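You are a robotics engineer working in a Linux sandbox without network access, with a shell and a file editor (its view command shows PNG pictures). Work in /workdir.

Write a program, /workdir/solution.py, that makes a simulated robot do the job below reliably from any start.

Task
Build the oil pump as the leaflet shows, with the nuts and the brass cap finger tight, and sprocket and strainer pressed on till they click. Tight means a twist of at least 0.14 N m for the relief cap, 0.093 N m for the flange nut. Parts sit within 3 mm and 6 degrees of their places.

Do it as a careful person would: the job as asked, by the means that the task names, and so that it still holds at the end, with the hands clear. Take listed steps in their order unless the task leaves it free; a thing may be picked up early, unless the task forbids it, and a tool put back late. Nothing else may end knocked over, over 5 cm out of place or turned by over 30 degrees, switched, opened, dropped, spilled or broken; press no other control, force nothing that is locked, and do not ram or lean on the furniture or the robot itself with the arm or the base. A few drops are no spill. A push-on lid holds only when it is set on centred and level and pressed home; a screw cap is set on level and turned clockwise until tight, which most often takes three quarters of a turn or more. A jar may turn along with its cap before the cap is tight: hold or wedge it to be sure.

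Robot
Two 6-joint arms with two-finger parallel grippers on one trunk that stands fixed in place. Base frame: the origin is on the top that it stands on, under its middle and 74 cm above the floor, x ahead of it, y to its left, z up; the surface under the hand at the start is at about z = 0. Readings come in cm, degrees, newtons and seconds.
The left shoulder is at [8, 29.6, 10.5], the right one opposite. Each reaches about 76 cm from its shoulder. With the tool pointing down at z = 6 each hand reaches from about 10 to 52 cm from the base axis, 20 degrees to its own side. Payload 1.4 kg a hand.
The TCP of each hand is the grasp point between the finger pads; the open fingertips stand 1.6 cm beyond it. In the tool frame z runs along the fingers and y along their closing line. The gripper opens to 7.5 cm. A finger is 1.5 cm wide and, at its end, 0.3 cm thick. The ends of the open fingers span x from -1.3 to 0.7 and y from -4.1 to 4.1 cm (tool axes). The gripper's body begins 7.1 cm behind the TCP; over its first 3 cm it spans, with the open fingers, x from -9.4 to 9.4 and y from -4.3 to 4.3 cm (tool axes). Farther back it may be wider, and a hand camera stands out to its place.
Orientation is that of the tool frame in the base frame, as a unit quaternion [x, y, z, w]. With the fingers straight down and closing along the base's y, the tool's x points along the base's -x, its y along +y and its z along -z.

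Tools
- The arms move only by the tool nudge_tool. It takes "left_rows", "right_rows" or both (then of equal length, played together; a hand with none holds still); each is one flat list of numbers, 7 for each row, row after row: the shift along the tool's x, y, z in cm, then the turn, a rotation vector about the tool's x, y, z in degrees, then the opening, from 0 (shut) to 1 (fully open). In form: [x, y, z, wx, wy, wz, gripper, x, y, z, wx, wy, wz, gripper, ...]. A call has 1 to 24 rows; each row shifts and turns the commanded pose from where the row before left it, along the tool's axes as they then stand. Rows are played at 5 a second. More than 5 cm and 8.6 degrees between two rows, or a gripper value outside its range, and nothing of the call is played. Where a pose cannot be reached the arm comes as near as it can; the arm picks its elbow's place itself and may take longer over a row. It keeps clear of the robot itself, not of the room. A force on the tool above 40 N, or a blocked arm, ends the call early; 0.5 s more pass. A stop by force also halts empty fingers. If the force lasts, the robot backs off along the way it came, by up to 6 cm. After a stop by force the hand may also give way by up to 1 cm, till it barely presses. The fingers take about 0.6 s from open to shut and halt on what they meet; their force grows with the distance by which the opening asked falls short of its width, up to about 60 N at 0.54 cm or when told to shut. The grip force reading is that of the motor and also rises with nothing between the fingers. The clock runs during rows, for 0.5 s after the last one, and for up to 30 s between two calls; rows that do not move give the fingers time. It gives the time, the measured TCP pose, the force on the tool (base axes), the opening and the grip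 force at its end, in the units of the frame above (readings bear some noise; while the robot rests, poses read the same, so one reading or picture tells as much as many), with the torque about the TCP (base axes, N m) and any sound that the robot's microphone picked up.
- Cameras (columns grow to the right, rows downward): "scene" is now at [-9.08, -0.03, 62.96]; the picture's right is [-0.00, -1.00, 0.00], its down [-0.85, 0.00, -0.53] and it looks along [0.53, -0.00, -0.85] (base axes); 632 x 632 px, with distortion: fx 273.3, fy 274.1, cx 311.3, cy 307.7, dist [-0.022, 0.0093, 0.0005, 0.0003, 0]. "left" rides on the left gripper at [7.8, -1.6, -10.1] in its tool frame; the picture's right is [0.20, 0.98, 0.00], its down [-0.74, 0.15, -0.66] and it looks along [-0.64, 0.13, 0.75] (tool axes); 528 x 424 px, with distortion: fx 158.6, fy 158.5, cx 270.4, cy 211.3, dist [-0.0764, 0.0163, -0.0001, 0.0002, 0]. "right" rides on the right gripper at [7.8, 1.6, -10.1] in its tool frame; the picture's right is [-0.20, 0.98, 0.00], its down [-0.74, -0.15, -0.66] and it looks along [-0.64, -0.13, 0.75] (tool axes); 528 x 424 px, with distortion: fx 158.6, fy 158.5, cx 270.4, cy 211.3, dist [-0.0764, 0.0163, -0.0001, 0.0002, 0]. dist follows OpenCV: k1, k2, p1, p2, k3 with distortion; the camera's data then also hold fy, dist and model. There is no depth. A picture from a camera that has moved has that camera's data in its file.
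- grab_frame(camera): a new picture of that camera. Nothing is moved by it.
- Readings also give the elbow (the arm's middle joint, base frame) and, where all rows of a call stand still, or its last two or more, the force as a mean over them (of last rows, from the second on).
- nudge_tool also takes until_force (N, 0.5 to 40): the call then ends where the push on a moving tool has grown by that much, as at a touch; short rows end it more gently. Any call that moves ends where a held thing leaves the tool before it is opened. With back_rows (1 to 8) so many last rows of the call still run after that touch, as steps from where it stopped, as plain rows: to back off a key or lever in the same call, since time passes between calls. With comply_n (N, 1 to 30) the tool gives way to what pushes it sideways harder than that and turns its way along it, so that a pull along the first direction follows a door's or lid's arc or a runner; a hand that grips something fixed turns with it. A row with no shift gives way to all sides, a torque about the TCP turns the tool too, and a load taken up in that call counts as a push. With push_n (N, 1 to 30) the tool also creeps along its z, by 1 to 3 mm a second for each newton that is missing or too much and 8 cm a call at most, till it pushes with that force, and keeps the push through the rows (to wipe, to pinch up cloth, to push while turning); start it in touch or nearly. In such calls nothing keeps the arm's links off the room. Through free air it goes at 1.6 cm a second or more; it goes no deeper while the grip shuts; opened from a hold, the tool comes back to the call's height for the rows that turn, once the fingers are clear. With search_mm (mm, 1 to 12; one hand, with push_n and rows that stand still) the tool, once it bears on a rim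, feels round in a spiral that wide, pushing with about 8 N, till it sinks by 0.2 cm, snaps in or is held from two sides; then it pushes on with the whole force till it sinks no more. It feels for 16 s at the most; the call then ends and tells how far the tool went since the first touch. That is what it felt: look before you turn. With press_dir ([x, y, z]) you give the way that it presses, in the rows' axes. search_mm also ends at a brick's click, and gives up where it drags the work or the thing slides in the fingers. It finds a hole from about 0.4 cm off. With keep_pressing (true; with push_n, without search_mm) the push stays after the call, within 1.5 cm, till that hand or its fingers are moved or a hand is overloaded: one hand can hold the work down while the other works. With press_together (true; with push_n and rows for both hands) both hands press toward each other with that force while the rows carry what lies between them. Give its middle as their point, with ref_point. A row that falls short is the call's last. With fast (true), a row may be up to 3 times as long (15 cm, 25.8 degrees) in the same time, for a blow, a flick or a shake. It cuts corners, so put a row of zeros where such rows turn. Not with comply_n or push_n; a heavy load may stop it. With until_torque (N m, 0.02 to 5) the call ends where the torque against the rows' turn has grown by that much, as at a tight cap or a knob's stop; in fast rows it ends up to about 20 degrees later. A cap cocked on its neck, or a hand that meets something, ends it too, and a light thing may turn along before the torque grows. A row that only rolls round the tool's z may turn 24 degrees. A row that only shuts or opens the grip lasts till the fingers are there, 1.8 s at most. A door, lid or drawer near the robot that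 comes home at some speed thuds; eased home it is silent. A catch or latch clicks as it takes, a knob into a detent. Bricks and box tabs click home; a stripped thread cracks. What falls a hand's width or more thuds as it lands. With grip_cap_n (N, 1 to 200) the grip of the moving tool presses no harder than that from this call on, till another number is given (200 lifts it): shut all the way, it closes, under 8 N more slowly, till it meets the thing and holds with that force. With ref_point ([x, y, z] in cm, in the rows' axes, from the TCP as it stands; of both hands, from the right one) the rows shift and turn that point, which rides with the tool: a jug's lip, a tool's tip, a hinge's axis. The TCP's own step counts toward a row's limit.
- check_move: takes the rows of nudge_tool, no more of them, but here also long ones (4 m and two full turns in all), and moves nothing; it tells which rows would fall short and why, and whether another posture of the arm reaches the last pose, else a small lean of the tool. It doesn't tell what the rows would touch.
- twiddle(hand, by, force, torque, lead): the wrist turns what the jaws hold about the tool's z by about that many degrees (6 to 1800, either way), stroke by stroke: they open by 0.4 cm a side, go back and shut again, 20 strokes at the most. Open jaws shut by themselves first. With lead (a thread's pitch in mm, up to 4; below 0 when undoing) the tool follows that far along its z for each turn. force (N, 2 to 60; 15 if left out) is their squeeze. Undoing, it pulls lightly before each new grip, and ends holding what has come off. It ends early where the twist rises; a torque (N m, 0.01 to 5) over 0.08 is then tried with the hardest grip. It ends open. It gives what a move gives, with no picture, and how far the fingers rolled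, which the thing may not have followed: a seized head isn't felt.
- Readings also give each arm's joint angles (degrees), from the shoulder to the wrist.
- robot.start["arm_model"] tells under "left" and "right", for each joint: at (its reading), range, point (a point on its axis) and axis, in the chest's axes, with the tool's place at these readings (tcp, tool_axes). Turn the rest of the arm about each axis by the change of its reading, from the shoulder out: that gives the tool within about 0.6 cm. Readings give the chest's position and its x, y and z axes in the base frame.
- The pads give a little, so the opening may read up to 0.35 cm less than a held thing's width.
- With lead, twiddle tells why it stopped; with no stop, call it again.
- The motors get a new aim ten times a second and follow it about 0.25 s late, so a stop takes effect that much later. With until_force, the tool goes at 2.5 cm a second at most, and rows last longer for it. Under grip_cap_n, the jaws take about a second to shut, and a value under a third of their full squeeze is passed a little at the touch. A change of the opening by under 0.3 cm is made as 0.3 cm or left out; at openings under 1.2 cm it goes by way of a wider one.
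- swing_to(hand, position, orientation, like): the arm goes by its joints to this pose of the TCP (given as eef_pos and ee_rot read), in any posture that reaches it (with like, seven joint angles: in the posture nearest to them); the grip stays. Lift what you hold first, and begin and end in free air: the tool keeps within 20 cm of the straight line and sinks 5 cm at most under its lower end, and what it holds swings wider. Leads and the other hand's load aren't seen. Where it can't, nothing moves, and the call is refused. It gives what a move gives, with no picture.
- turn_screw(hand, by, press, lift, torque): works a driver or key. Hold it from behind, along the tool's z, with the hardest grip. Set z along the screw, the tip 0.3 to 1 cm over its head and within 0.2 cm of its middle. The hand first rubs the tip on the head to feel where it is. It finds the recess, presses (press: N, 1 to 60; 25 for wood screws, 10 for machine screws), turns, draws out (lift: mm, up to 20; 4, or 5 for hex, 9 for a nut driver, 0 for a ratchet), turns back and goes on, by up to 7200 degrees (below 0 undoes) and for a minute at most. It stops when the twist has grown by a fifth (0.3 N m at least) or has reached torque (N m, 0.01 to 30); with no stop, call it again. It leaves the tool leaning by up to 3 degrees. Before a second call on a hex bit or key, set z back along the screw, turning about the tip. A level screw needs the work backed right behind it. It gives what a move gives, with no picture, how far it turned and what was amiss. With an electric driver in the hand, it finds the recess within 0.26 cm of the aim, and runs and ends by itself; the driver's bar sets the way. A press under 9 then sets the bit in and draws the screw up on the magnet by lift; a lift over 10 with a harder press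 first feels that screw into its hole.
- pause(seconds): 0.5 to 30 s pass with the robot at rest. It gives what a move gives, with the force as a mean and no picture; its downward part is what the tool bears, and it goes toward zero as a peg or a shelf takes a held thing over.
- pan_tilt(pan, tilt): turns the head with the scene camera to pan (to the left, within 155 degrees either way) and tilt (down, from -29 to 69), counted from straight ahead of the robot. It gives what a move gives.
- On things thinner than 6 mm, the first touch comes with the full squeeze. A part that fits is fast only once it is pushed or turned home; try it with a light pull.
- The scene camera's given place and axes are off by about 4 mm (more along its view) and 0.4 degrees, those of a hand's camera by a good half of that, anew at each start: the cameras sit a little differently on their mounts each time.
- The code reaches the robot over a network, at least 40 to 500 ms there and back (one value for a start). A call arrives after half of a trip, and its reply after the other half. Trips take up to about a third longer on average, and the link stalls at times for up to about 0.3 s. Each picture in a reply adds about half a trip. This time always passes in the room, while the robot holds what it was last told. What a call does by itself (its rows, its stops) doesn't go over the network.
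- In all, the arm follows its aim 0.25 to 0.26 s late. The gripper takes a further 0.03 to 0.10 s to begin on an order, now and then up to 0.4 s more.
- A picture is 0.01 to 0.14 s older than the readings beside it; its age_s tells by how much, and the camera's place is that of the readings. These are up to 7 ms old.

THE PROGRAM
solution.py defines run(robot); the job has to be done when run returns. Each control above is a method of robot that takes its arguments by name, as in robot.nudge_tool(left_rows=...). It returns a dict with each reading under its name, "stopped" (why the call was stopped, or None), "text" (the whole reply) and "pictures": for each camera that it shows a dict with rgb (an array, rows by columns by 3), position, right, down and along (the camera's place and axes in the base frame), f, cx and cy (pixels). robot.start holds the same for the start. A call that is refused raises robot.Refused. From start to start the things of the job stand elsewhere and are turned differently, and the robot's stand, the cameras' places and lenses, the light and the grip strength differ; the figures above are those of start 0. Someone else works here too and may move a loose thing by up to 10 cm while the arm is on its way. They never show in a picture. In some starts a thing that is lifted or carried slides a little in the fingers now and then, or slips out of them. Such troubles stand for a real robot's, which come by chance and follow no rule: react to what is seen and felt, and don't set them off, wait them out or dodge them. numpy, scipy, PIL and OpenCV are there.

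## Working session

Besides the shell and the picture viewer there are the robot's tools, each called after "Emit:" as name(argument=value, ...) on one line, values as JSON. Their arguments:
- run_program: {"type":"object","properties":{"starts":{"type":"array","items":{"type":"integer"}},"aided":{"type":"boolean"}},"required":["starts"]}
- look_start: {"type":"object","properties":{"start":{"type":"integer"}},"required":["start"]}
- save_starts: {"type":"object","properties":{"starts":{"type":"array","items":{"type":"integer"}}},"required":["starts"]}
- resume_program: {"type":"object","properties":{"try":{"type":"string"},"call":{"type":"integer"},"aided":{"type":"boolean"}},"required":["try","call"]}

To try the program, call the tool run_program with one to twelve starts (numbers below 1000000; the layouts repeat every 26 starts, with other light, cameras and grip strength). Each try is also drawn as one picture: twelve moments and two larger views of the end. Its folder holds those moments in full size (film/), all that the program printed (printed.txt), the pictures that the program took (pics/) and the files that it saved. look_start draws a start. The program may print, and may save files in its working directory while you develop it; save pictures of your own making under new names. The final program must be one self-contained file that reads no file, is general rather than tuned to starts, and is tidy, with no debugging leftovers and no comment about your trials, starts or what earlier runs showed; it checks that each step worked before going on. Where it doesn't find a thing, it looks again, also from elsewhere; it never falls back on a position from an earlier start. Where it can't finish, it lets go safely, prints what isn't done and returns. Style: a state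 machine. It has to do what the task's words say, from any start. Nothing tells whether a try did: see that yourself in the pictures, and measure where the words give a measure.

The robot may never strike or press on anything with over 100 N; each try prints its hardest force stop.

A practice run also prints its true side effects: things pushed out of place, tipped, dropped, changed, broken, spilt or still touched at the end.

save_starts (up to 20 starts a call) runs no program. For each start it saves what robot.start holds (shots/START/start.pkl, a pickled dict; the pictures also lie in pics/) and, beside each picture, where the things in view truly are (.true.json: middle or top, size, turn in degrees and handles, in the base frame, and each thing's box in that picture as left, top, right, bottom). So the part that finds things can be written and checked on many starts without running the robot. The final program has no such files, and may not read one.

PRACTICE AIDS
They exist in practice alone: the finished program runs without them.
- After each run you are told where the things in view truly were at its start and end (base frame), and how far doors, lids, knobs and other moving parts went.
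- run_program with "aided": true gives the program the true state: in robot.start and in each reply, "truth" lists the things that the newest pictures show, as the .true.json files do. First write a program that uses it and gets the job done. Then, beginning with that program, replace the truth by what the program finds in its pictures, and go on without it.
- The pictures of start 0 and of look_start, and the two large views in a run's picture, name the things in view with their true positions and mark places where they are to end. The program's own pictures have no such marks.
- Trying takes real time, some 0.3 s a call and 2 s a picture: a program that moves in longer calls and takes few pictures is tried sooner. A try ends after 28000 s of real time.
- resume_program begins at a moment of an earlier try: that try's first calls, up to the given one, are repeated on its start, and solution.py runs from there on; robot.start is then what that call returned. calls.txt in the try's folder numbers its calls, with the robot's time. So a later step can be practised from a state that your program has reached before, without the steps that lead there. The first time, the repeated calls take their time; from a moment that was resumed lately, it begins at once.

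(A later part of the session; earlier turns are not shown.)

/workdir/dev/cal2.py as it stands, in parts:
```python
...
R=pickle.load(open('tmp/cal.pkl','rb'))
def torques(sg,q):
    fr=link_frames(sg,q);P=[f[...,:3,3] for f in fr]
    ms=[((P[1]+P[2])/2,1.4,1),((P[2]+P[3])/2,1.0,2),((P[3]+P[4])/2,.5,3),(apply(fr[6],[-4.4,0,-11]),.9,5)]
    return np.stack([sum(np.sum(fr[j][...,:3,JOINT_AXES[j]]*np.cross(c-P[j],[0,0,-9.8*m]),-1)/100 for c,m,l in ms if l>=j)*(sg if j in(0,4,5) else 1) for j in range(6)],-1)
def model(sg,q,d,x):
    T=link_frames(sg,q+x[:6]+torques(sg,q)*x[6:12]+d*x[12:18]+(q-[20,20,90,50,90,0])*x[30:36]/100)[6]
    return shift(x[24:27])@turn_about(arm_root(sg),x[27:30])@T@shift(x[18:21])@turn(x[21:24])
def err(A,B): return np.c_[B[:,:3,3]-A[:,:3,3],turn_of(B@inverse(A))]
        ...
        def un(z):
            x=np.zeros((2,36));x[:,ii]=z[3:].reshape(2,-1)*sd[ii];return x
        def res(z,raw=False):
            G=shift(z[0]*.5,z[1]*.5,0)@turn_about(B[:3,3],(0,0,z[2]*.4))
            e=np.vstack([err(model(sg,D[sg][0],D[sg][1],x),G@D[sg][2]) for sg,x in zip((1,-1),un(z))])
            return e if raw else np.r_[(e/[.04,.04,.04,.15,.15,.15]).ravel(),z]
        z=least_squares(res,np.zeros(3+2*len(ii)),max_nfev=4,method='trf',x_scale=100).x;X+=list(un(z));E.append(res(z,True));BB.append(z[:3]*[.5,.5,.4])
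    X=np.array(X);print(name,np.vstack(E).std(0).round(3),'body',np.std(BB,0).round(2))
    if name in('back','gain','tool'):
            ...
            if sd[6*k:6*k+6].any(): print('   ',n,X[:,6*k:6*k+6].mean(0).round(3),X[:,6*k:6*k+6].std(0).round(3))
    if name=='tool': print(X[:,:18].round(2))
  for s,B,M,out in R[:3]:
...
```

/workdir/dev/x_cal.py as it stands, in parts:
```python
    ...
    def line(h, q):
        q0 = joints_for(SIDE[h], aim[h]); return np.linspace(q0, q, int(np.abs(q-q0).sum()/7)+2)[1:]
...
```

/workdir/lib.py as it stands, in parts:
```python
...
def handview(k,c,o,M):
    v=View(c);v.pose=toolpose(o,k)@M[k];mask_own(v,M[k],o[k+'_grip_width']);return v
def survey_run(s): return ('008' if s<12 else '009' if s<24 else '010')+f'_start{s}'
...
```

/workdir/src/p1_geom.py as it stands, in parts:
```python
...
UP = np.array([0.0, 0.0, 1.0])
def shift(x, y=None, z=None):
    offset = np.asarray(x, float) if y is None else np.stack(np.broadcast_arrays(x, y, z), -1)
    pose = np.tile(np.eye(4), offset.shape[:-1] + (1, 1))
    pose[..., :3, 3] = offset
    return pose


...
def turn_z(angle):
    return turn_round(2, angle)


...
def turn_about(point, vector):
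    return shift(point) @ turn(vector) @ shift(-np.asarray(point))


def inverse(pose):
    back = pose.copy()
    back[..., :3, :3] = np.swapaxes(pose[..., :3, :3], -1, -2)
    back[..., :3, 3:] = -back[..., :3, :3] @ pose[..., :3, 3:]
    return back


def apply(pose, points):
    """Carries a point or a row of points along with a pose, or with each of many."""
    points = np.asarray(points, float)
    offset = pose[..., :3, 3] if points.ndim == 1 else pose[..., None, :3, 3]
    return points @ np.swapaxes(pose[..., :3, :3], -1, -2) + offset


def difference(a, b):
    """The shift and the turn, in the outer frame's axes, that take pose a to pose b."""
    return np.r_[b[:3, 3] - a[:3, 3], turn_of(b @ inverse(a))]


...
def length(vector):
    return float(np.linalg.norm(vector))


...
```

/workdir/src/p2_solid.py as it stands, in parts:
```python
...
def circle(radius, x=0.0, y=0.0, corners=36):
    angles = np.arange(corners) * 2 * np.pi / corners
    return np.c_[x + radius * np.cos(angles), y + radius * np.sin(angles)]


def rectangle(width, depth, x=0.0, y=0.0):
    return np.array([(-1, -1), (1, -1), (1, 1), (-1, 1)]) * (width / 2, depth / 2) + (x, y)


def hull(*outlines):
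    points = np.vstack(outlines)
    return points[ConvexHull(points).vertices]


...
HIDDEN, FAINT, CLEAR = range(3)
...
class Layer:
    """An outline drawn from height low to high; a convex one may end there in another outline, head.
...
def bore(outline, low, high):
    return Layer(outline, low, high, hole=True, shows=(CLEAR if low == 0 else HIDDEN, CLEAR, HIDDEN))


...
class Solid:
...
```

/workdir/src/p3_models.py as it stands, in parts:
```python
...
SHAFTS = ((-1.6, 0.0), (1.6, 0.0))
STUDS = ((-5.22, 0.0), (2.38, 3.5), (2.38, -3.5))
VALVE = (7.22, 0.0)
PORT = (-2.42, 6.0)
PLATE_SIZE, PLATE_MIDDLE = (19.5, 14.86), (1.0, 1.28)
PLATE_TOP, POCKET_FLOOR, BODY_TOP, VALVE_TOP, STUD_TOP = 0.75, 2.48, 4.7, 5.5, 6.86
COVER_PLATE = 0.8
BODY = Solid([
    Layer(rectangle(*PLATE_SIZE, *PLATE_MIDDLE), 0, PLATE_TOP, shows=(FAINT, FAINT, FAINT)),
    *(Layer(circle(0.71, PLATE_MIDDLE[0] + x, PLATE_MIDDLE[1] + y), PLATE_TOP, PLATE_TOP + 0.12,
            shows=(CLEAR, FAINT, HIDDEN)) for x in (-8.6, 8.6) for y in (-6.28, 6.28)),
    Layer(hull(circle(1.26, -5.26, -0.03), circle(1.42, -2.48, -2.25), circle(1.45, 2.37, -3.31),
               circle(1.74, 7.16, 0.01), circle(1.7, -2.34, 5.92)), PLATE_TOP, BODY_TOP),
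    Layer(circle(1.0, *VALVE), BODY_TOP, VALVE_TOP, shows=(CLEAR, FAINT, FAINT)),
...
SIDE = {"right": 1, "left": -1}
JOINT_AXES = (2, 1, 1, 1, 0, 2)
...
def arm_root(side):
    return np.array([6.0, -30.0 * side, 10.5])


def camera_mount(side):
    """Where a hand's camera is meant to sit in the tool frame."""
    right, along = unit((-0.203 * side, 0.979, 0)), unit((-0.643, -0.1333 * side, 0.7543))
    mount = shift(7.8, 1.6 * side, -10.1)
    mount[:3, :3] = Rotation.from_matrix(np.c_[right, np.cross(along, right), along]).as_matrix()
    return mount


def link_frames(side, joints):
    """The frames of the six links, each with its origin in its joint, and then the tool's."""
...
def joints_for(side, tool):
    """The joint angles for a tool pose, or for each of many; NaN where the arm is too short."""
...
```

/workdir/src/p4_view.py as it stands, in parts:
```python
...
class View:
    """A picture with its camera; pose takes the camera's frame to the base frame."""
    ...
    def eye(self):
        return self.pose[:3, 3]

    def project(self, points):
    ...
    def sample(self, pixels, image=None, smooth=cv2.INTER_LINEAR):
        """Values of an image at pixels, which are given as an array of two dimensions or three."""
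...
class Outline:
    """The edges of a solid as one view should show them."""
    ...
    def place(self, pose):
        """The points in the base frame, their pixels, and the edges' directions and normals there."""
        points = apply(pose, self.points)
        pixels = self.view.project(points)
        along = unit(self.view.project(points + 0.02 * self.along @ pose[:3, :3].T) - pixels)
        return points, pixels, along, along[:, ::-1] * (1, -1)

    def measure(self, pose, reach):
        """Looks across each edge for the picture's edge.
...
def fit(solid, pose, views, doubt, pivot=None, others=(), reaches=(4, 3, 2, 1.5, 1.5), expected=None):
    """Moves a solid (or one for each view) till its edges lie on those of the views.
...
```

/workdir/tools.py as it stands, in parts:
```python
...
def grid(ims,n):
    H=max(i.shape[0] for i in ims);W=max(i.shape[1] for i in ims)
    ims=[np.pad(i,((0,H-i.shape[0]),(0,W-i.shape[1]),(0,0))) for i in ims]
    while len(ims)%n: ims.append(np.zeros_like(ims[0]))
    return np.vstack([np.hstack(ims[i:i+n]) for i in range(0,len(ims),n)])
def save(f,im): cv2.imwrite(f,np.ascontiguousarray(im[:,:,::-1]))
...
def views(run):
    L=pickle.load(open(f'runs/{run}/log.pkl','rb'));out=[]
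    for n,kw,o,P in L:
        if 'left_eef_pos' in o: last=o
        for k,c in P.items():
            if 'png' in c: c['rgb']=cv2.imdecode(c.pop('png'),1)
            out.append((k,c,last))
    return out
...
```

```bash
cd /workdir && python3 - <<'E'
p='dev/cal2.py';s=open(p).read()
s=s.replace("z[3:].reshape","z[7:].reshape").replace("np.zeros(3+2*len(ii))","np.zeros(7+2*len(ii))")
s=s.replace("G=shift(z[0]*.5,z[1]*.5,0)@turn_about(B[:3,3],(0,0,z[2]*.4))","G=shift(z[0]*.5,z[1]*.5,z[2]*.5)@turn_about(B[:3,3],z[3:6]*.5)")
s=s.replace("G@D[sg][2])","G@shift(z[6]*.01*((D[sg][2]@camera_mount(sg))[:,:3,3]-B[:3,3]))@D[sg][2])")
s=s.replace("BB.append(z[:3]*[.5,.5,.4])","BB.append(z[:7]*([.5]*6+[1]))").replace("'body',np.std(BB,0).round(2))","'body',np.mean(BB,0).round(2),np.std(BB,0).round(2))")
s=s[:s.index("    if name=='tool': print")]+"    if name=='back': print(np.round(BB,2))\n"
open(p,'w').write(s)
E
time python3 dev/cal2.py
```

```text
off [0.091 0.085 0.093 0.332 0.405 0.194] body [-0.05  0.22 -0.33  0.03  0.63  0.2   0.03] [0.88 0.81 0.23 0.15 0.12 1.08 0.14]
flex [0.088 0.082 0.087 0.319 0.397 0.187] body [-0.13  0.21 -0.26  0.03  0.68  0.19  0.09] [0.86 0.79 0.23 0.13 0.12 1.05 0.17]
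back [0.07  0.066 0.086 0.304 0.378 0.171] body [-0.08  0.19 -0.24  0.03  0.67  0.17 -0.02] [0.83 0.79 0.25 0.14 0.12 1.05 0.16]
    off [-0.013  0.311  0.173 -0.709  0.244 -0.443] [0.996 0.537 0.839 1.754 1.34  2.236]
    flex [ 0.     0.033 -0.003  0.273  0.491  0.   ] [0.    0.029 0.15  0.256 0.438 0.   ]
    back [-0.107 -0.008  0.019  0.003 -0.017 -0.094] [0.043 0.039 0.044 0.036 0.078 0.048]
[[-0.93  0.88  0.   -0.08  0.72  1.46 -0.18]
 [-1.39  0.84 -0.24  0.32  0.65  0.86  0.16]
 [-0.41  1.2  -0.05  0.05  0.49  1.68  0.17]
 [-0.71 -0.31 -0.5  -0.11  0.76 -1.35  0.14]
 [ 0.67 -0.54 -0.18  0.09  0.56 -0.8  -0.1 ]
 [ 1.    0.95 -0.67  0.06  0.8   0.39  0.06]
 [ 0.64 -0.58  0.1   0.07  0.55 -0.   -0.23]
 [ 0.53 -0.9  -0.36 -0.15  0.86 -0.89 -0.18]]
tool [0.06  0.06  0.075 0.268 0.348 0.138] body [-0.15  0.21 -0.14  0.03  0.7   0.18 -0.49] [0.81 0.78 0.31 0.14 0.13 1.05 0.28]
    off [ 0.022  0.223  0.108 -0.562  0.226 -0.407] [0.987 0.514 0.853 1.758 1.343 2.21 ]
    flex [ 0.     0.039 -0.004  0.402  0.571  0.   ] [0.    0.026 0.14  0.237 0.469 0.   ]
    back [-0.122 -0.021  0.001  0.002 -0.041 -0.084] [0.031 0.035 0.048 0.042 0.048 0.049]
    tool [-0.081  0.003  0.064 -0.023 -0.189  0.012] [0.041 0.029 0.085 0.133 0.106 0.051]
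base [0.057 0.059 0.071 0.252 0.335 0.131] body [-0.19  0.19 -0.03  0.07  0.76  0.14 -0.59] [0.76 0.57 0.17 0.14 0.09 0.75 0.2 ]
gain [0.055 0.057 0.068 0.248 0.326 0.131] body [-0.23  0.22 -0.01  0.04  0.79  0.17 -0.74] [0.74 0.58 0.17 0.15 0.1  0.74 0.29]
    off [-0.063  0.147  0.591 -0.429  0.24  -0.514] [0.688 0.656 0.893 1.708 1.338 2.26 ]
    flex [ 0.     0.036 -0.05   0.414  0.148  0.   ] [0.    0.084 0.17  0.375 0.417 0.   ]
    back [-0.121 -0.027 -0.006 -0.002 -0.041 -0.061] [0.037 0.034 0.044 0.044 0.055 0.059]
    tool [-0.116  0.004  0.045 -0.016 -0.212  0.011] [0.038 0.028 0.079 0.122 0.104 0.053]
    base [ 0.018 -0.018  0.001 -0.025 -0.067  0.   ] [0.186 0.24  0.141 0.254 0.182 0.007]
    gain [-0.043  0.073 -0.289 -0.229 -0.518 -0.066] [0.346 1.017 0.309 0.509 0.324 0.104]
real	0m39.292s
user	0m48.618s
sys	0m0.129s
```

```bash
cd /workdir && cat > /tmp/a.py <<'E'
import sys; sys.path.insert(0,'/workdir'); sys.path.insert(0,'/workdir/dev')
from cal2 import *
def plot(x,y,xr,yr,c=None,w=300,h=200):
    im=np.full((h,w,3),255,np.uint8);im[h//2]=200;im[0]=0;im[:,0]=0
    for i,(a,b) in enumerate(zip(x,y)): cv2.circle(im,(int((a-xr[0])/(xr[1]-xr[0])*w),int(h/2-b/yr*h/2)),3,(255,0,0) if c is None or c[i]>0 else (0,0,255),-1)
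    return im
ims=[]
sd=np.array([2]*6+[0,.1,.1,.3,.3,0]+[.3,0,0,0,0,0]+[0]*18,float);ii=np.flatnonzero(sd)
for s,B,M,out in R[:3]:
    D={}
    for h,sg in SIDE.items():
        o=[x for x in out if x['h']==h][:22];q=joints_for(sg,np.array([x['Tr'] for x in o]));D[sg]=q,np.sign(np.diff(np.r_[[[0,-35,100,50,90,0]],q],axis=0)),np.array([x['Tt'] for x in o])
    def un(z):
        x=np.zeros((2,36));x[:,ii]=z[6:].reshape(2,-1)*sd[ii];return x
    GG=lambda z:shift(z[:3]*.5)@turn_about(B[:3,3],z[3:6]*.5)
    def res(z): return np.r_[(np.vstack([err(model(sg,D[sg][0],D[sg][1],x),GG(z)@D[sg][2]) for sg,x in zip((1,-1),un(z))])/[.04,.04,.04,.15,.15,.15]).ravel(),z]
    z=least_squares(res,np.zeros(6+2*len(ii)),max_nfev=4,x_scale=100).x
    for sg in (1,-1):
        q,d,Tt=D[sg];dq=joints_for(sg,GG(z)@Tt)-q;dq-=dq.mean(0)
        ims+=[plot(q[:,j],dq[:,j],(q[:,j].min()-3,q[:,j].max()+3),1.5,d[:,j]) for j in range(6)]
save('tmp/a.png',grid(ims,6))
E
python3 /tmp/a.py
```

```text
(no output)
```

View /workdir/tmp/a.png

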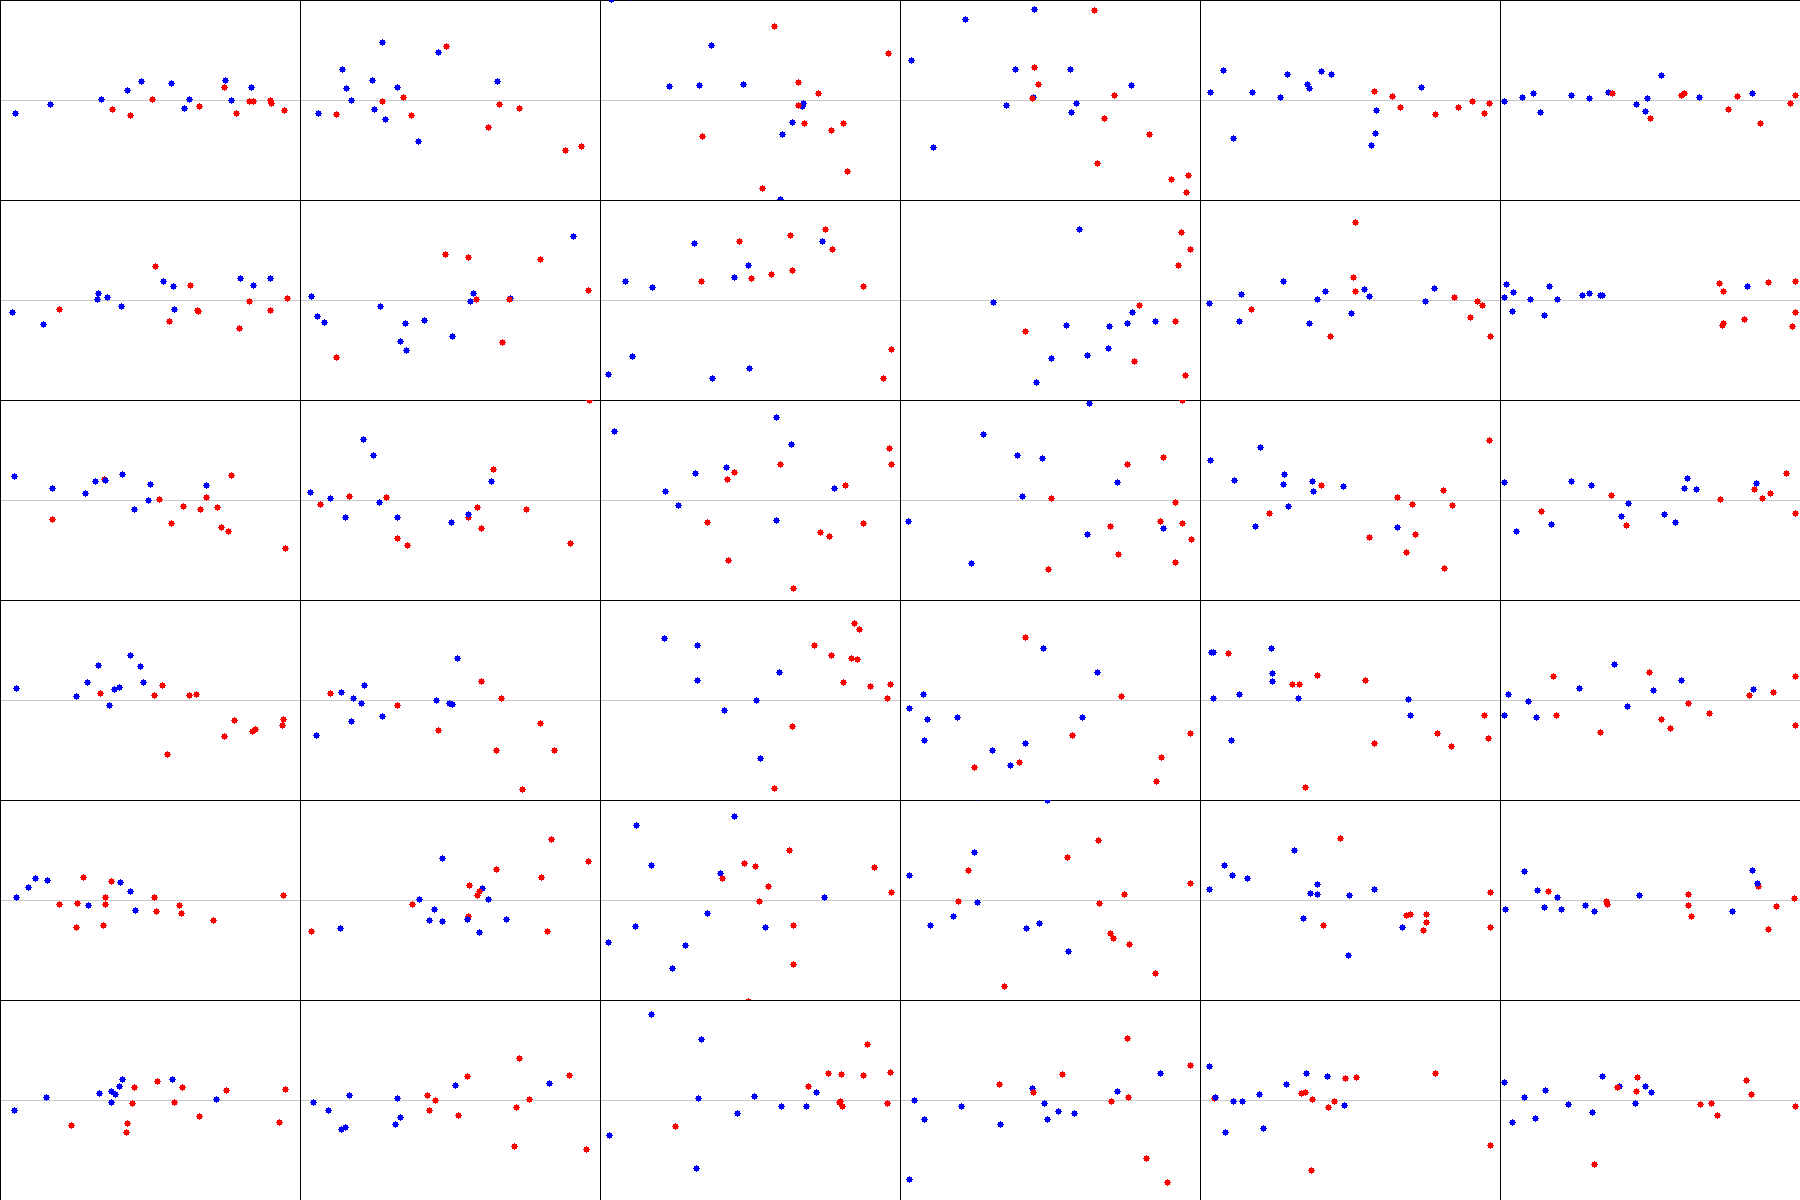

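```bash
cd /workdir && cat > dev/cal3.py <<'E'
import os; os.environ['OMP_NUM_THREADS']='1';os.environ['OPENBLAS_NUM_THREADS']='1'
import sys; sys.path.insert(0,'/workdir'); sys.path.insert(0,'/workdir/dev')
from cal2 import *
def body(p):
    g=type('G',(),p)
    out=hull(*[circle(p[f'r{i}'],p[f'x{i}'],p[f'y{i}']) for i in range(5)])
    L=[Layer(rectangle(g.pw,g.pd,g.px,g.py),g.p0,g.ph,shows=(FAINT,FAINT,FAINT)),Layer(out,g.ph,g.top),Layer(circle(g.bro,g.bx),g.top,g.top+g.bh,shows=(CLEAR,FAINT,FAINT))]
    L+=[Layer(circle(g.sr,x,y),g.top,g.top+g.sh,shows=(CLEAR,FAINT,FAINT)) for x,y in ((g.s0,0),(g.s1x,g.s1y),(g.s1x,-g.s1y))]
    L+=[Layer(circle(g.wr,g.px+a*g.wx,g.py+b*g.wy),g.ph,g.ph+g.wh,shows=(CLEAR,FAINT,HIDDEN)) for a in (-1,1) for b in (-1,1)]
    for s in (-1,1): L+=[bore(circle(g.pr,s*g.gx),g.floor,g.top),bore(circle(g.br,s*g.gx),g.ph,g.floor)]
    L+=[bore(circle(g.bri,g.bx),1,g.top+g.bh),bore(circle(g.tr,g.tx,g.ty),1,g.top)]
    return Solid(L,.25)
P=pickle.load(open('tmp/ba2.pkl','rb'))[0];P.update(p0=0.,wh=.12)
free=[k for k in P if k not in('p0','wh')]
sd=np.array([2]*6+[0,.1,.2,.5,.5,0]+[.15]*6+[.05]*3+[.1]*3+[.1]*6+[0]*6,float);ii=np.flatnonzero(sd);n=len(ii)
data=[]
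for s,B,M,out in R:
    V=views(f'011_start{s}')[10:];O=[]
    for a,(h,sg) in enumerate(SIDE.items()):
        idx=[i for i,x in enumerate(out) if x['h']==h][:22];q=joints_for(sg,np.array([out[i]['Tr'] for i in idx]));d=np.sign(np.diff(np.r_[[[0,-35,100,50,90,0]],q],axis=0))
        for i,qi,di in zip(idx,q,d): O.append(dict(a=a,sg=sg,h=h,q=qi,d=di,V=V[i],Tt=out[i]['Tt']))
    data.append(dict(B=B,M=M,O=O,z=np.zeros(3+2*n)))
zs=np.zeros(3) # shared: z, tilt x, tilt y
def pred(D,o,z,zs):
    x=np.zeros(36);x[ii]=z[3:].reshape(2,-1)[o['a']]*sd[ii]
    G=shift(z[0]*.5,z[1]*.5,zs[0])@turn_about(D['B'][:3,3],(zs[1],zs[2],z[2]*.4))
    return inverse(G)@model(o['sg'],o['q'],o['d'],x)
for it in range(5):
    S=body(P);DD=[]
    for k in free:
        S2=body({**P,k:P[k]+.02});d,i=cKDTree(np.c_[S2.points,S2.along*2,S2.faces[0]*.2]).query(np.c_[S.points,S.along*2,S.faces[0]*.2])
        e=S2.points[i]-S.points;e-=S2.along[i]*np.sum(e*S2.along[i],1)[:,None];e/=.02;e[np.linalg.norm(e,axis=1)>2]=0;DD.append(e)
    DD=np.stack(DD,-1);m=len(free)+3;N=m+len(data)*(3+2*n);H=np.eye(N);H[:m-3,:m-3]*=25;g=np.zeros(N);sup=[];E=[]
    for j,D in enumerate(data):
        o0=m+j*(3+2*n);g[o0:o0+3+2*n]=-D['z'];B=D['B']
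        for o in D['O']:
            v=handview(*o['V'],D['M']);Tp=pred(D,o,D['z'],zs)
            v.pose=o['Tt']@D['M'][o['h']];pv=shift(o['Tt'][:3,3])
            if it:
                f=fit(S,B,[v],[.1,.1,.1,.3,.3,.3],pv,reaches=(2,1.5),expected=o['Tt']@inverse(Tp)@B);sup.append(f.support);o['Tt']=B@inverse(f.pose)@o['Tt'];v.pose=o['Tt']@D['M'][o['h']]
            ol=Outline(v,S,B);pts,gain,way,w=ol.measure(B,2);w=w/(1+(way/.8)**2)**2
            A=-np.c_[gain,np.radians(np.cross(pts-o['Tt'][:3,3],gain))];Bm=np.einsum('ni,nik->nk',gain@B[:3,:3],DD[ol.index])
            cols=np.r_[0:3,3+o['a']*n:3+o['a']*n+n]
            J=np.array([difference(Tp,pred(D,o,D['z'],zs+e*.01)) for e in np.eye(3)]+[difference(Tp,pred(D,o,D['z']+np.eye(3+2*n)[c]*.01,zs)) for c in cols]).T/.01
            e=difference(o['Tt'],Tp);E.append(e);r=way-A@e;F=np.c_[Bm,A@J]
            K=np.diag(1/np.square([.03,.03,.03,.08,.08,.08]));Haa=A.T@(A*w[:,None])+K;Haf=A.T@(F*w[:,None])
            c=np.r_[0:m,o0+cols];H[np.ix_(c,c)]+=F.T@(F*w[:,None])-Haf.T@np.linalg.solve(Haa,Haf);g[c]+=F.T@(w*r)-Haf.T@np.linalg.solve(Haa,A.T@(w*r))
    st=np.linalg.solve(H,g)
    for k,s in zip(free,st): P[k]=round(float(P[k]+s),3)
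    zs+=st[m-3:m]
    for j,D in enumerate(data): D['z']+=st[m+j*(3+2*n):m+(j+1)*(3+2*n)]
    print(it,np.mean(sup) if sup else 0,np.std(E,0).round(3),zs.round(3),flush=True)
print(P)
X=np.zeros((16,36));X[:,ii]=np.vstack([D['z'][3:].reshape(2,-1) for D in data])*sd[ii]
for k,nm in enumerate('off flex back tool base'.split()): print('   ',nm,X[:,6*k:6*k+6].mean(0).round(3),X[:,6*k:6*k+6].std(0).round(3))
print(np.array([D['z'][:3]*[.5,.5,.4] for D in data]).round(2))
for D in data:
    for o in D['O']: del o['V'];o['Tp']=pred(D,o,D['z'],zs)
pickle.dump((P,data),open('tmp/cal3.pkl','wb'))
E
time python3 dev/cal3.py
```

```text
0 0 [0.722 0.561 0.484 1.835 1.728 1.825] [-0.164 -0.007  0.9  ]
1 0.7582437161044658 [0.038 0.04  0.05  0.142 0.18  0.094] [-0.147 -0.019  0.931]
2 0.7588013343372818 [0.036 0.038 0.047 0.137 0.177 0.089] [-0.149 -0.022  0.942]
3 0.7592042922997616 [0.036 0.038 0.047 0.136 0.174 0.089] [-0.15  -0.023  0.946]
4 0.7589114233056725 [0.036 0.038 0.046 0.134 0.171 0.089] [-0.152 -0.026  0.947]
{'pw': 19.458, 'pd': 14.864, 'px': 0.995, 'py': 1.291, 'ph': 0.707, 'top': 4.678, 'floor': 2.478, 'pr': 1.987, 'gx': 1.594, 'br': 0.727, 's0': -5.206, 's1x': 2.389, 's1y': 3.498, 'sr': 0.372, 'sh': 2.167, 'bx': 7.203, 'bro': 0.991, 'bri': 0.71, 'bh': 0.781, 'tx': -2.4, 'ty': 5.994, 'tr': 0.811, 'x0': -5.263, 'y0': -0.02, 'x1': 2.413, 'y1': -3.453, 'x2': 7.153, 'y2': 0.019, 'x3': -2.348, 'y3': 5.948, 'x4': -2.06, 'y4': -1.463, 'r0': 1.225, 'r1': 1.3, 'r2': 1.723, 'r3': 1.644, 'r4': 2.283, 'wx': 8.588, 'wy': 6.277, 'wr': 0.717, 'p0': 0.0, 'wh': 0.12}
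    off [-0.009  0.113  0.07  -0.345  0.188 -0.412] [0.883 0.246 0.355 1.685 1.353 2.307]
    flex [0.    0.049 0.013 0.342 0.746 0.   ] [0.    0.014 0.036 0.137 0.244 0.   ]
    back [-0.114 -0.016  0.009 -0.001 -0.037 -0.066] [0.024 0.022 0.026 0.026 0.033 0.03 ]
    tool [-0.076  0.008  0.005 -0.001 -0.166 -0.001] [0.017 0.019 0.048 0.104 0.068 0.009]
    base [ 0.005 -0.004  0.     0.004 -0.002 -0.   ] [0.077 0.153 0.13  0.082 0.124 0.002]
[[-1.07  0.74  1.11]
 [-1.58  0.8   0.9 ]
 [-0.65  1.09  1.5 ]
 [-0.84 -0.19 -1.26]
 [ 0.46 -0.53 -0.72]
 [ 0.81  0.9   0.3 ]
 [ 0.42 -0.5   0.14]
 [ 0.42 -0.73 -0.72]]
real	2m24.978s
user	2m24.306s
sys	0m0.474s
```

```bash
cd /workdir && cat > /tmp/a.py <<'E'
import sys; sys.path.insert(0,'/workdir'); sys.path.insert(0,'/workdir/dev')
from cal2 import *
print({k:v for k,v in R[0][3][5]['o'].items() if k.startswith('chest')},{k:v for k,v in R[3][3][30]['o'].items() if k.startswith('chest')})
Bs=pickle.load(open('tmp/bodies.pkl','rb'));X=[]
for s,B in Bs.items():
    vs=[View(v[1]) for v in views(survey_run(s))[9:12]]
    f=fit(BODY,B,vs,[1,1,1,5,5,5],reaches=(3,2,2,1.5,1.5,1.5));X.append(difference(B,f.pose))
print(np.mean(X,0).round(2),np.std(X,0).round(2))
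P,data=pickle.load(open('tmp/cal3.pkl','rb'))
# residual regression
O=[o for D in data for o in D['O']];E=np.array([difference(o['Tp'],o['Tt']) for o in O]);p=np.array([o['Tt'][:3,3] for o in O]);Rr=np.array([o['Tt'][:3,:3] for o in O])
F=np.c_[np.ones(len(O)),(p-p.mean(0))/57.3]
x=np.linalg.lstsq(F,E,rcond=None)[0];print(x.round(2),p.std(0),(E-F@x).std(0).round(3))
F=np.c_[F,Rr.reshape(-1,9)];x=np.linalg.lstsq(F,E,rcond=None)[0];print(x.round(2),(E-F@x).std(0).round(3))
print(np.corrcoef(E.T).round(2))
E
python3 /tmp/a.py
```

```text
{'chest position': [0.01, 0.0, 10.49], 'chest axes': [[1.0, 0.0, 0.0], [0.0, 1.0, 0.0], [0.0, 0.0, 1.0]]} {'chest position': [0.0, 0.02, 10.5], 'chest axes': [[1.0, 0.0, 0.0], [0.0, 1.0, 0.0], [0.0, 0.0, 1.0]]}
[ 0.04  0.05 -0.1   0.04 -0.07  0.01] [0.48 0.22 0.59 0.44 0.59 0.21]
[[-0.    0.   -0.01 -0.01 -0.01  0.  ]
 [ 0.09  0.03 -0.13 -0.09  0.18  0.01]
 [ 0.02  0.01 -0.01 -0.25 -0.06  0.07]
 [ 0.05 -0.05  0.   -0.27 -0.53 -0.17]] [5.02447128 7.77497246 2.4339852 ] [0.035 0.037 0.045 0.13  0.169 0.088]
[[ 0.01  0.02 -0.07 -0.11 -0.27 -0.02]
 [ 0.09  0.03 -0.1  -0.04  0.29  0.02]
 [ 0.02  0.02  0.01 -0.2   0.01  0.09]
 [ 0.05 -0.07 -0.01 -0.19 -0.52 -0.12]
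 [-0.01  0.02 -0.02 -0.06 -0.    0.02]
 [ 0.03 -0.01  0.02  0.31 -0.07  0.05]
 [-0.   -0.    0.05  0.05  0.21 -0.01]
 [-0.03  0.02 -0.03 -0.38  0.04 -0.05]
 [-0.02  0.02 -0.   -0.07 -0.09  0.  ]
 [ 0.    0.    0.01  0.04 -0.02  0.01]
 [ 0.    0.01 -0.05 -0.09 -0.18 -0.03]
 [ 0.01 -0.01  0.02  0.14  0.01  0.02]
 [ 0.01  0.02 -0.05 -0.08 -0.2  -0.03]] [0.034 0.037 0.036 0.118 0.158 0.087]
[[ 1.   -0.03 -0.18 -0.12  0.16  0.01]
 [-0.03  1.   -0.02 -0.28  0.06  0.33]
 [-0.18 -0.02  1.    0.16  0.25  0.02]
 [-0.12 -0.28  0.16  1.    0.06  0.07]
 [ 0.16  0.06  0.25  0.06  1.    0.03]
 [ 0.01  0.33  0.02  0.07  0.03  1.  ]]
```

```bash
cd /workdir && python3 - <<'E'
p='/workdir/src/p3_models.py';s=open(p).read()
s=s.replace("STUDS = ((-5.22, 0.0), (2.38, 3.5), (2.38, -3.5))","STUDS = ((-5.2, 0.0), (2.4, 3.5), (2.4, -3.5))").replace("VALVE = (7.22, 0.0)","VALVE = (7.2, 0.0)").replace("PORT = (-2.42, 6.0)","PORT = (-2.4, 6.0)")
s=s.replace("(19.5, 14.86), (1.0, 1.28)","(19.47, 14.87), (1.0, 1.3)").replace("0.75, 2.48, 4.7, 5.5, 6.86","0.71, 2.48, 4.68, 5.47, 6.85")
s=s.replace("""circle(1.26, -5.26, -0.03), circle(1.42, -2.48, -2.25), circle(1.45, 2.37, -3.31),
               circle(1.74, 7.16, 0.01), circle(1.7, -2.34, 5.92)), PLATE_TOP""","""*(circle(1.27, *stud) for stud in STUDS), circle(3.6, -1.6, -0.2),
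               circle(1.68, *VALVE), circle(1.6, *PORT)), PLATE_TOP""")
open(p,'w').write(s)
E
cat > /tmp/a.py <<'E'
import sys; sys.path.insert(0,'/workdir'); sys.path.insert(0,'/workdir/dev')
from cal2 import *
P,data=pickle.load(open('tmp/cal3.pkl','rb'))
acc=[];acc2=[]
for (s,B,M,out),D in zip(R,data):
    V=views(f'011_start{s}')[10:];k=0
    for h in SIDE:
        for i in [i for i,x in enumerate(out) if x['h']==h][:22]:
            v=handview(*V[i],M);v.pose=D['O'][k]['Tt']@M[h];k+=1
            e=apply(inverse(B),v.eye)
            a,b=np.meshgrid(np.arange(-8,10,.02),np.arange(9,-6,-.02))
            if e[2]>15 and length(e[:2])<9: acc.append(v.sample(v.project(apply(B,np.stack([a,b,a*0+BODY_TOP],-1)))))
im=np.median(acc,0).astype(np.uint8);print(len(acc))
for l,_ in BODY.layers[5:6]:
    for p in BODY.points[np.abs(BODY.points[:,2]-BODY_TOP)<.01]: cv2.circle(im,(int((p[0]+8)*50+.5),int((9-p[1])*50+.5)),1,(255,0,0),-1)
save('tmp/a.png',im)
E
python3 /tmp/a.py
```

```text
42
```

View /workdir/tmp/a.png

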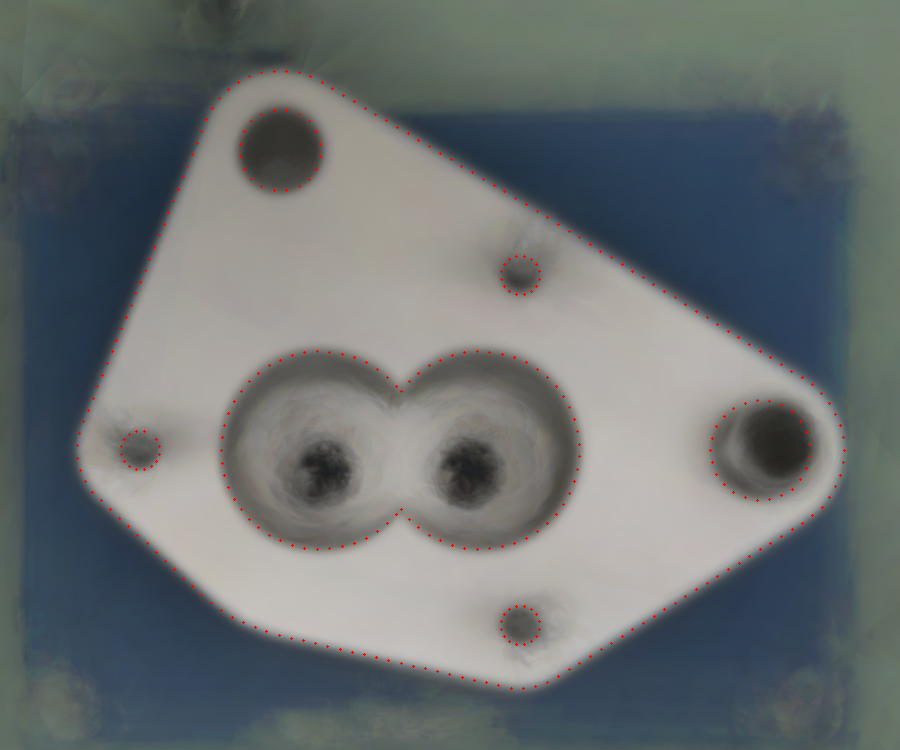

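```bash
cd /workdir && sed -i 's/circle(3.6, -1.6, -0.2)/circle(1.5, -2.43, -2.2)/; s/circle(1.68, \*VALVE)/circle(1.65, *VALVE)/' src/p3_models.py && cat > /tmp/a.py <<'E'
import sys; sys.path.insert(0,'/workdir'); sys.path.insert(0,'/workdir/dev')
from cal2 import *
P,data=pickle.load(open('tmp/cal3.pkl','rb'));sp=[]
for (s,B,M,out),D in zip(R,data):
    V=views(f'011_start{s}')[10:];k=0
    for h in SIDE:
        for i in [i for i,x in enumerate(out) if x['h']==h][:22]:
            o=D['O'][k];v=handview(*V[i],M);v.pose=o['Tt']@M[h];k+=1
            f=fit(BODY,B,[v],[2,2,2,9,9,9],shift(o['Tt'][:3,3]),reaches=(2,2,1.5,1.5));o['Tf']=B@inverse(f.pose)@o['Tt'];o['Tr']=out[i]['Tr'];sp.append([*f.spread,f.support])
print(np.mean(sp,0))
pickle.dump(data,open('tmp/cal4.pkl','wb'))
E
python3 /tmp/a.py; cat > dev/cal4.py <<'E'
import sys; sys.path.insert(0,'/workdir'); sys.path.insert(0,'/workdir/dev')
from cal2 import *
data=pickle.load(open('tmp/cal4.pkl','rb'))
def jac(sg,q):
    fr=link_frames(sg,q);p=fr[6][:3,3]
    return np.array([np.r_[np.radians(np.cross(f[:3,a],p-f[:3,3])),f[:3,a]]*(sg if j in(0,4,5) else 1) for j,(f,a) in enumerate(zip(fr,JOINT_AXES))]).T
W=1/np.array([.04,.04,.04,.15,.15,.15])
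Y=[];A=[];C={}
for j,D in enumerate(data):
    z=D['z'];G=shift(z[0]*.5,z[1]*.5,0)@turn_about(D['B'][:3,3],(0,0,z[2]*.4))
    for o in D['O']:
        sg=o['sg'];off=z[3:].reshape(2,-1)[o['a'],:6]*2;q=o['q']+off;T=link_frames(sg,q)[6];p=T[:3,3];J=jac(sg,q)
        Y.append(difference(T,G@o['Tf'])*W);a=np.zeros((6,8*15));a[:,j*15+3+6*o['a']:j*15+9+6*o['a']]=J
        a[:2,j*15:j*15+2]=np.eye(2);a[:,j*15+2]=np.r_[np.radians(np.cross(UP,p)),UP];A.append(a*W[:,None])
        outs={f'J{k+1}':J[:,k] for k in range(6)}
        for nm,Rm in (('base',np.eye(3)),('arm',turn_z(sg*q[0])[:3,:3]),('tool',T[:3,:3])):
            for k in range(3):
                outs[nm+'T'+'xyz'[k]]=np.r_[Rm[:,k],0,0,0];outs[nm+'R'+'xyz'[k]]=np.r_[0,0,0,Rm[:,k]]
                for pn,pt in (('root',arm_root(sg)),('body',D['B'][:3,3]+[0,0,4]),('cam',(T@camera_mount(sg))[:3,3])): outs[nm+pn+'xyz'[k]]=np.r_[np.radians(np.cross(Rm[:,k],p-pt)),Rm[:,k]]
        outs['scale']=np.r_[(T@camera_mount(sg))[:3,3]-D['B'][:3,3],0,0,0]/100
        tau=torques(sg,q);ins={'1':1,'sg':sg}
        for k in range(6): ins.update({f'tau{k+1}':tau[k],f'stau{k+1}':np.tanh(tau[k]*20),f'd{k+1}':o['d'][k],f'sin{k+1}':np.sin(np.radians(q[k])),f'cos{k+1}':np.cos(np.radians(q[k]))})
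        for on,ov in outs.items():
            for i_n,iv in ins.items():
                if i_n in('1','sg') or on=='J'+i_n[-1]: C.setdefault(on+'*'+i_n,[]).append(ov*iv*W)
Y=np.concatenate(Y);A=np.vstack(A);C={k:np.concatenate(v) for k,v in C.items()};sel=[]
for it in range(14):
    Q=np.linalg.qr(A)[0];r=Y-Q@(Q.T@Y);x=np.linalg.lstsq(A,Y,rcond=None)[0]
    sc={k:(lambda c:(c@r)**2/(c@c+1e-3))(c-Q@(Q.T@c)) for k,c in C.items()};b=sorted(sc,key=sc.get)[::-1]
    print((r.reshape(-1,6).std(0)/W).round(3),[(k,int(sc[k])) for k in b[:4]]);sel.append(b[0]);A=np.c_[A,C[b[0]]]
print(dict(zip(sel,x[120:].round(3).tolist())))
print((r.reshape(16,-1,6).std(1)/W).round(2))
E
python3 dev/cal4.py
```

```text
[0.03488673 0.03711296 0.03316698 0.14147888 0.15103581 0.10308031 0.75380423]
[0.107 0.092 0.122 0.342 0.396 0.241] [('baserooty*1', 2789), ('basebodyy*1', 2757), ('baserootx*sg', 2526), ('armbodyx*sg', 2480)]
[0.099 0.092 0.097 0.287 0.406 0.192] [('J1*d1', 1271), ('scale*1', 634), ('toolrooty*1', 603), ('basecamy*1', 467)]
[0.085 0.076 0.098 0.286 0.404 0.181] [('toolrooty*1', 769), ('toolcamy*1', 597), ('toolTx*1', 492), ('basecamy*1', 379)]
[0.084 0.075 0.085 0.274 0.401 0.169] [('basebodyy*1', 261), ('armTz*1', 259), ('baseTz*1', 259), ('armrooty*1', 259)]
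[0.08  0.073 0.085 0.275 0.401 0.17 ] [('basecamx*sg', 243), ('J4*tau4', 179), ('toolTx*1', 172), ('J5*stau5', 158)]
[0.079 0.072 0.082 0.272 0.396 0.169] [('J4*tau4', 202), ('J4*cos4', 161), ('J4*sin4', 130), ('toolTx*1', 129)]
[0.077 0.072 0.08  0.272 0.392 0.169] [('J2*tau2', 201), ('J2*sin2', 190), ('toolTx*1', 135), ('J6*d6', 95)]
[0.076 0.07  0.078 0.265 0.39  0.17 ] [('toolTx*1', 152), ('J5*stau5', 141), ('J5*cos5', 116), ('J3*cos3', 111)]
[0.075 0.07  0.076 0.266 0.39  0.171] [('J5*stau5', 198), ('J5*cos5', 174), ('J5*tau5', 154), ('armbodyz*sg', 100)]
[0.075 0.069 0.075 0.269 0.382 0.153] [('armbodyz*sg', 169), ('basebodyz*sg', 169), ('baseTy*sg', 160), ('armRz*sg', 92)]
[0.073 0.07  0.073 0.268 0.379 0.147] [('baseTy*sg', 260), ('J6*d6', 87), ('J6*sin6', 57), ('scale*1', 46)]
[0.07  0.068 0.072 0.267 0.375 0.139] [('J6*d6', 85), ('J6*sin6', 56), ('toolRy*1', 51), ('armbodyx*sg', 42)]
[0.071 0.068 0.072 0.259 0.371 0.141] [('toolRy*1', 50), ('armbodyx*sg', 46), ('scale*1', 42), ('toolcamy*1', 40)]
[0.07  0.068 0.073 0.256 0.371 0.136] [('basecamy*1', 67), ('armbodyx*sg', 55), ('scale*1', 43), ('toolbodyy*sg', 33)]
{'baserooty*1': -0.085, 'J1*d1': -0.11, 'toolrooty*1': -0.074, 'basebodyy*1': -0.787, 'basecamx*sg': -0.144, 'J4*tau4': 0.374, 'J2*tau2': 0.053, 'toolTx*1': -0.055, 'J5*stau5': 0.143, 'armbodyz*sg': -12.195, 'baseTy*sg': -6.96, 'J6*d6': -0.072, 'toolRy*1': -0.08}
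[[0.08 0.08 0.06 0.24 0.34 0.13]
 [0.07 0.05 0.09 0.26 0.41 0.11]
 [0.06 0.07 0.07 0.26 0.4  0.14]
 [0.09 0.09 0.08 0.24 0.43 0.13]
 [0.07 0.06 0.09 0.21 0.33 0.16]
 [0.07 0.06 0.05 0.21 0.33 0.15]
 [0.07 0.06 0.06 0.22 0.35 0.13]
 [0.08 0.07 0.08 0.28 0.45 0.13]
 [0.07 0.07 0.06 0.18 0.33 0.1 ]
 [0.06 0.06 0.07 0.27 0.39 0.12]
 [0.05 0.05 0.07 0.27 0.21 0.12]
 [0.06 0.08 0.1  0.24 0.38 0.13]
 [0.08 0.07 0.09 0.25 0.36 0.11]
 [0.08 0.06 0.05 0.33 0.41 0.14]
 [0.05 0.06 0.06 0.28 0.32 0.1 ]
 [0.07 0.06 0.07 0.25 0.36 0.11]]
```

```bash
cd /workdir && cat > /tmp/a.py <<'E'
src=open('/workdir/dev/cal4.py').read()
exec(src[:src.index('for it in range(14)')])
A=np.c_[A,np.array([C[k] for k in ['J1*d1','J4*tau4','J2*tau2','toolTx*1','J5*tau5','J6*d6','baserooty*1','baseTz*1']]).T]
x=np.linalg.lstsq(A,Y,rcond=None)[0];print(x[120:]);r=(Y-A@x).reshape(-1,6)/W
O=[(o,D) for D in data for o in D['O']]
e=np.array([apply(inverse(D['B'])@o['Tf']@D['M'][o['h']],[0,0,0]) for o,D in O]);ax=np.array([(inverse(D['B'])@o['Tf']@D['M'][o['h']])[:3,2] for o,D in O]);q=np.array([o['q'] for o,D in O])
def plot(x,y,yr,w=300,h=200):
    im=np.full((h,w,3),255,np.uint8);im[h//2]=200;im[0]=0;im[:,0]=0
    for a,b in zip(x,y): cv2.circle(im,(int((a-x.min())/np.ptp(x)*w),int(h/2-b/yr*h/2)),2,(255,0,0),-1)
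    return im
save('tmp/a.png',grid([plot(f,r[:,k],1.5) for k in (3,4) for f in [*e.T,*ax.T,*q.T]],6));print(e.min(0),e.max(0))
E
python3 /tmp/a.py
```

```text
[-0.11817342  0.32399451  0.03338048 -0.07170154  0.70491375 -0.07773229 -0.97062403 -0.41566332]
[-24.27881092 -22.77363112   9.55632156] [23.71287855 11.66570741 29.68422361]
```

View /workdir/tmp/a.png

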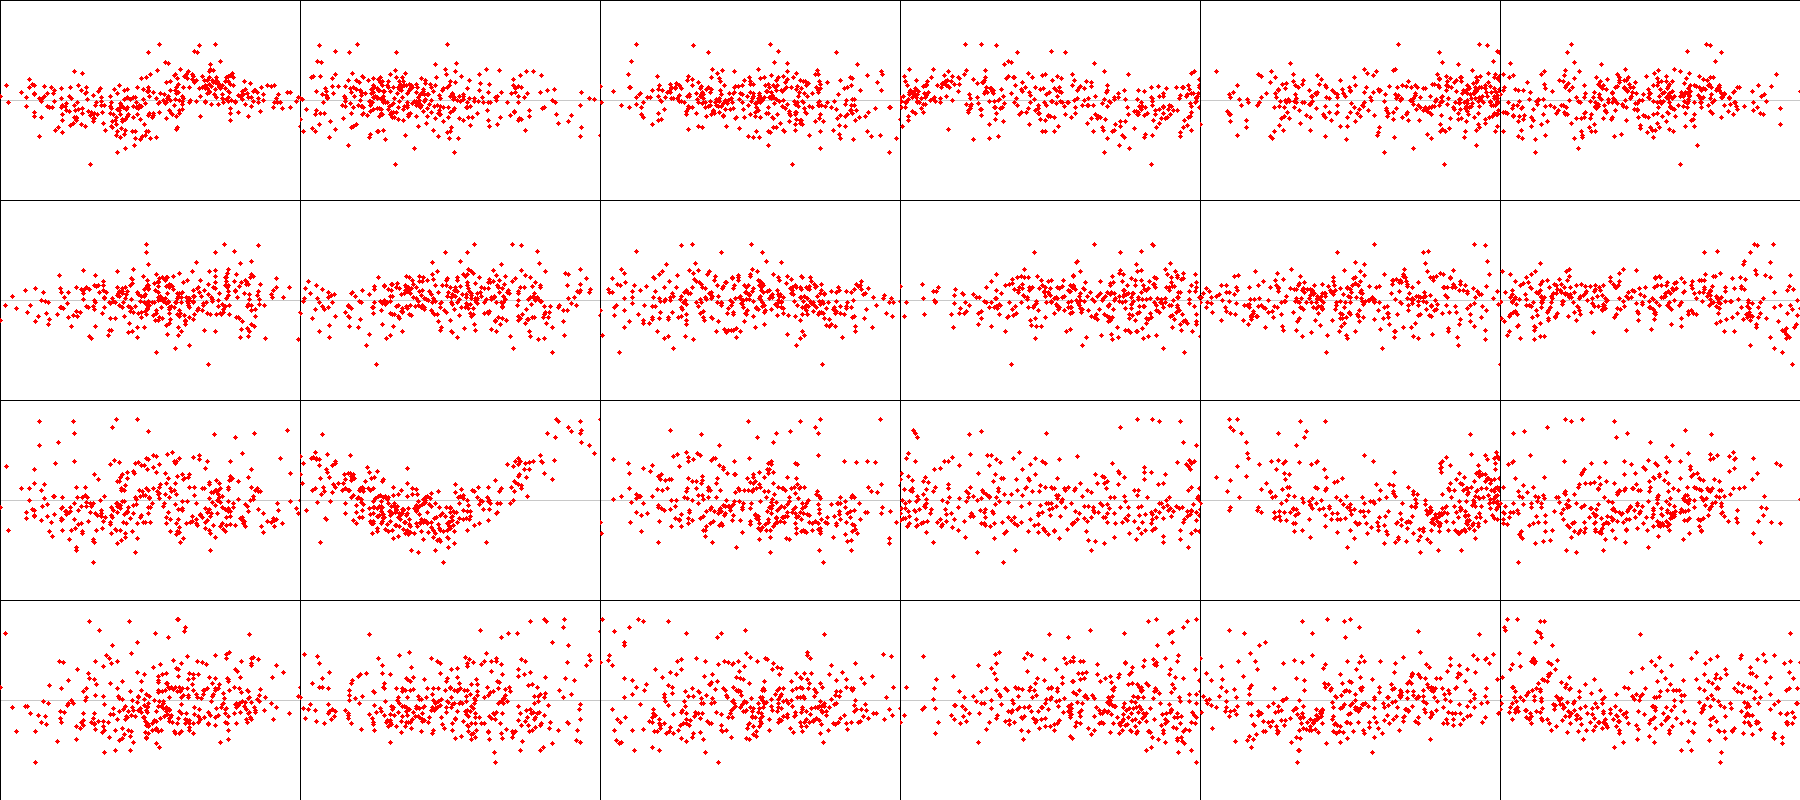

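```bash
cd /workdir && cat > /tmp/a.py <<'E'
import sys; sys.path.insert(0,'/workdir'); sys.path.insert(0,'/workdir/dev')
from cal2 import *
data=pickle.load(open('tmp/cal4.pkl','rb'));ims=[]
s,B,M,out=R[0];D=data[0];V=views(f'011_start{s}')[10:];k=0;L=[]
for h in SIDE:
    for i in [i for i,x in enumerate(out) if x['h']==h][:22]:
        o=D['O'][k];v=handview(*V[i],M);v.pose=o['Tf']@M[h];k+=1;L.append((apply(inverse(B),v.eye),v))
for tgt in ((0,-9,16),(0,-18,14),(5,6,18),(12,-8,14)):
    e,v=min(L,key=lambda l:length(l[0]-tgt));print(e.round(1))
    ol=Outline(v,BODY,B);pts,px,al,nr=ol.place(B);_,_,way,w=ol.measure(B,2)
    lo=np.maximum(px.min(0)-8,0).astype(int);hi=(px.max(0)+8).astype(int);sc=950/(hi-lo)[0]
    im=cv2.resize(gam(v.rgb[lo[1]:hi[1],lo[0]:hi[0]]),None,fx=sc,fy=sc,interpolation=cv2.INTER_CUBIC)
    for p,n,a,ww in zip(px,nr,way,w):
        u=(p-lo+.5)*sc-.5
        if ww>.3: cv2.line(im,tuple(u.round().astype(int)),tuple((u+n*a*20).round().astype(int)),(255,0,0),1,cv2.LINE_AA)
    ims.append(im[::-1,::-1])
save('tmp/a.png',grid(ims,2))
E
python3 /tmp/a.py
```

```text
[-2.5 -9.2 21. ]
[  2.4 -19.7  14.8]
[ 3.6  4.9 21.1]
[11.3 -8.1 12.2]
```

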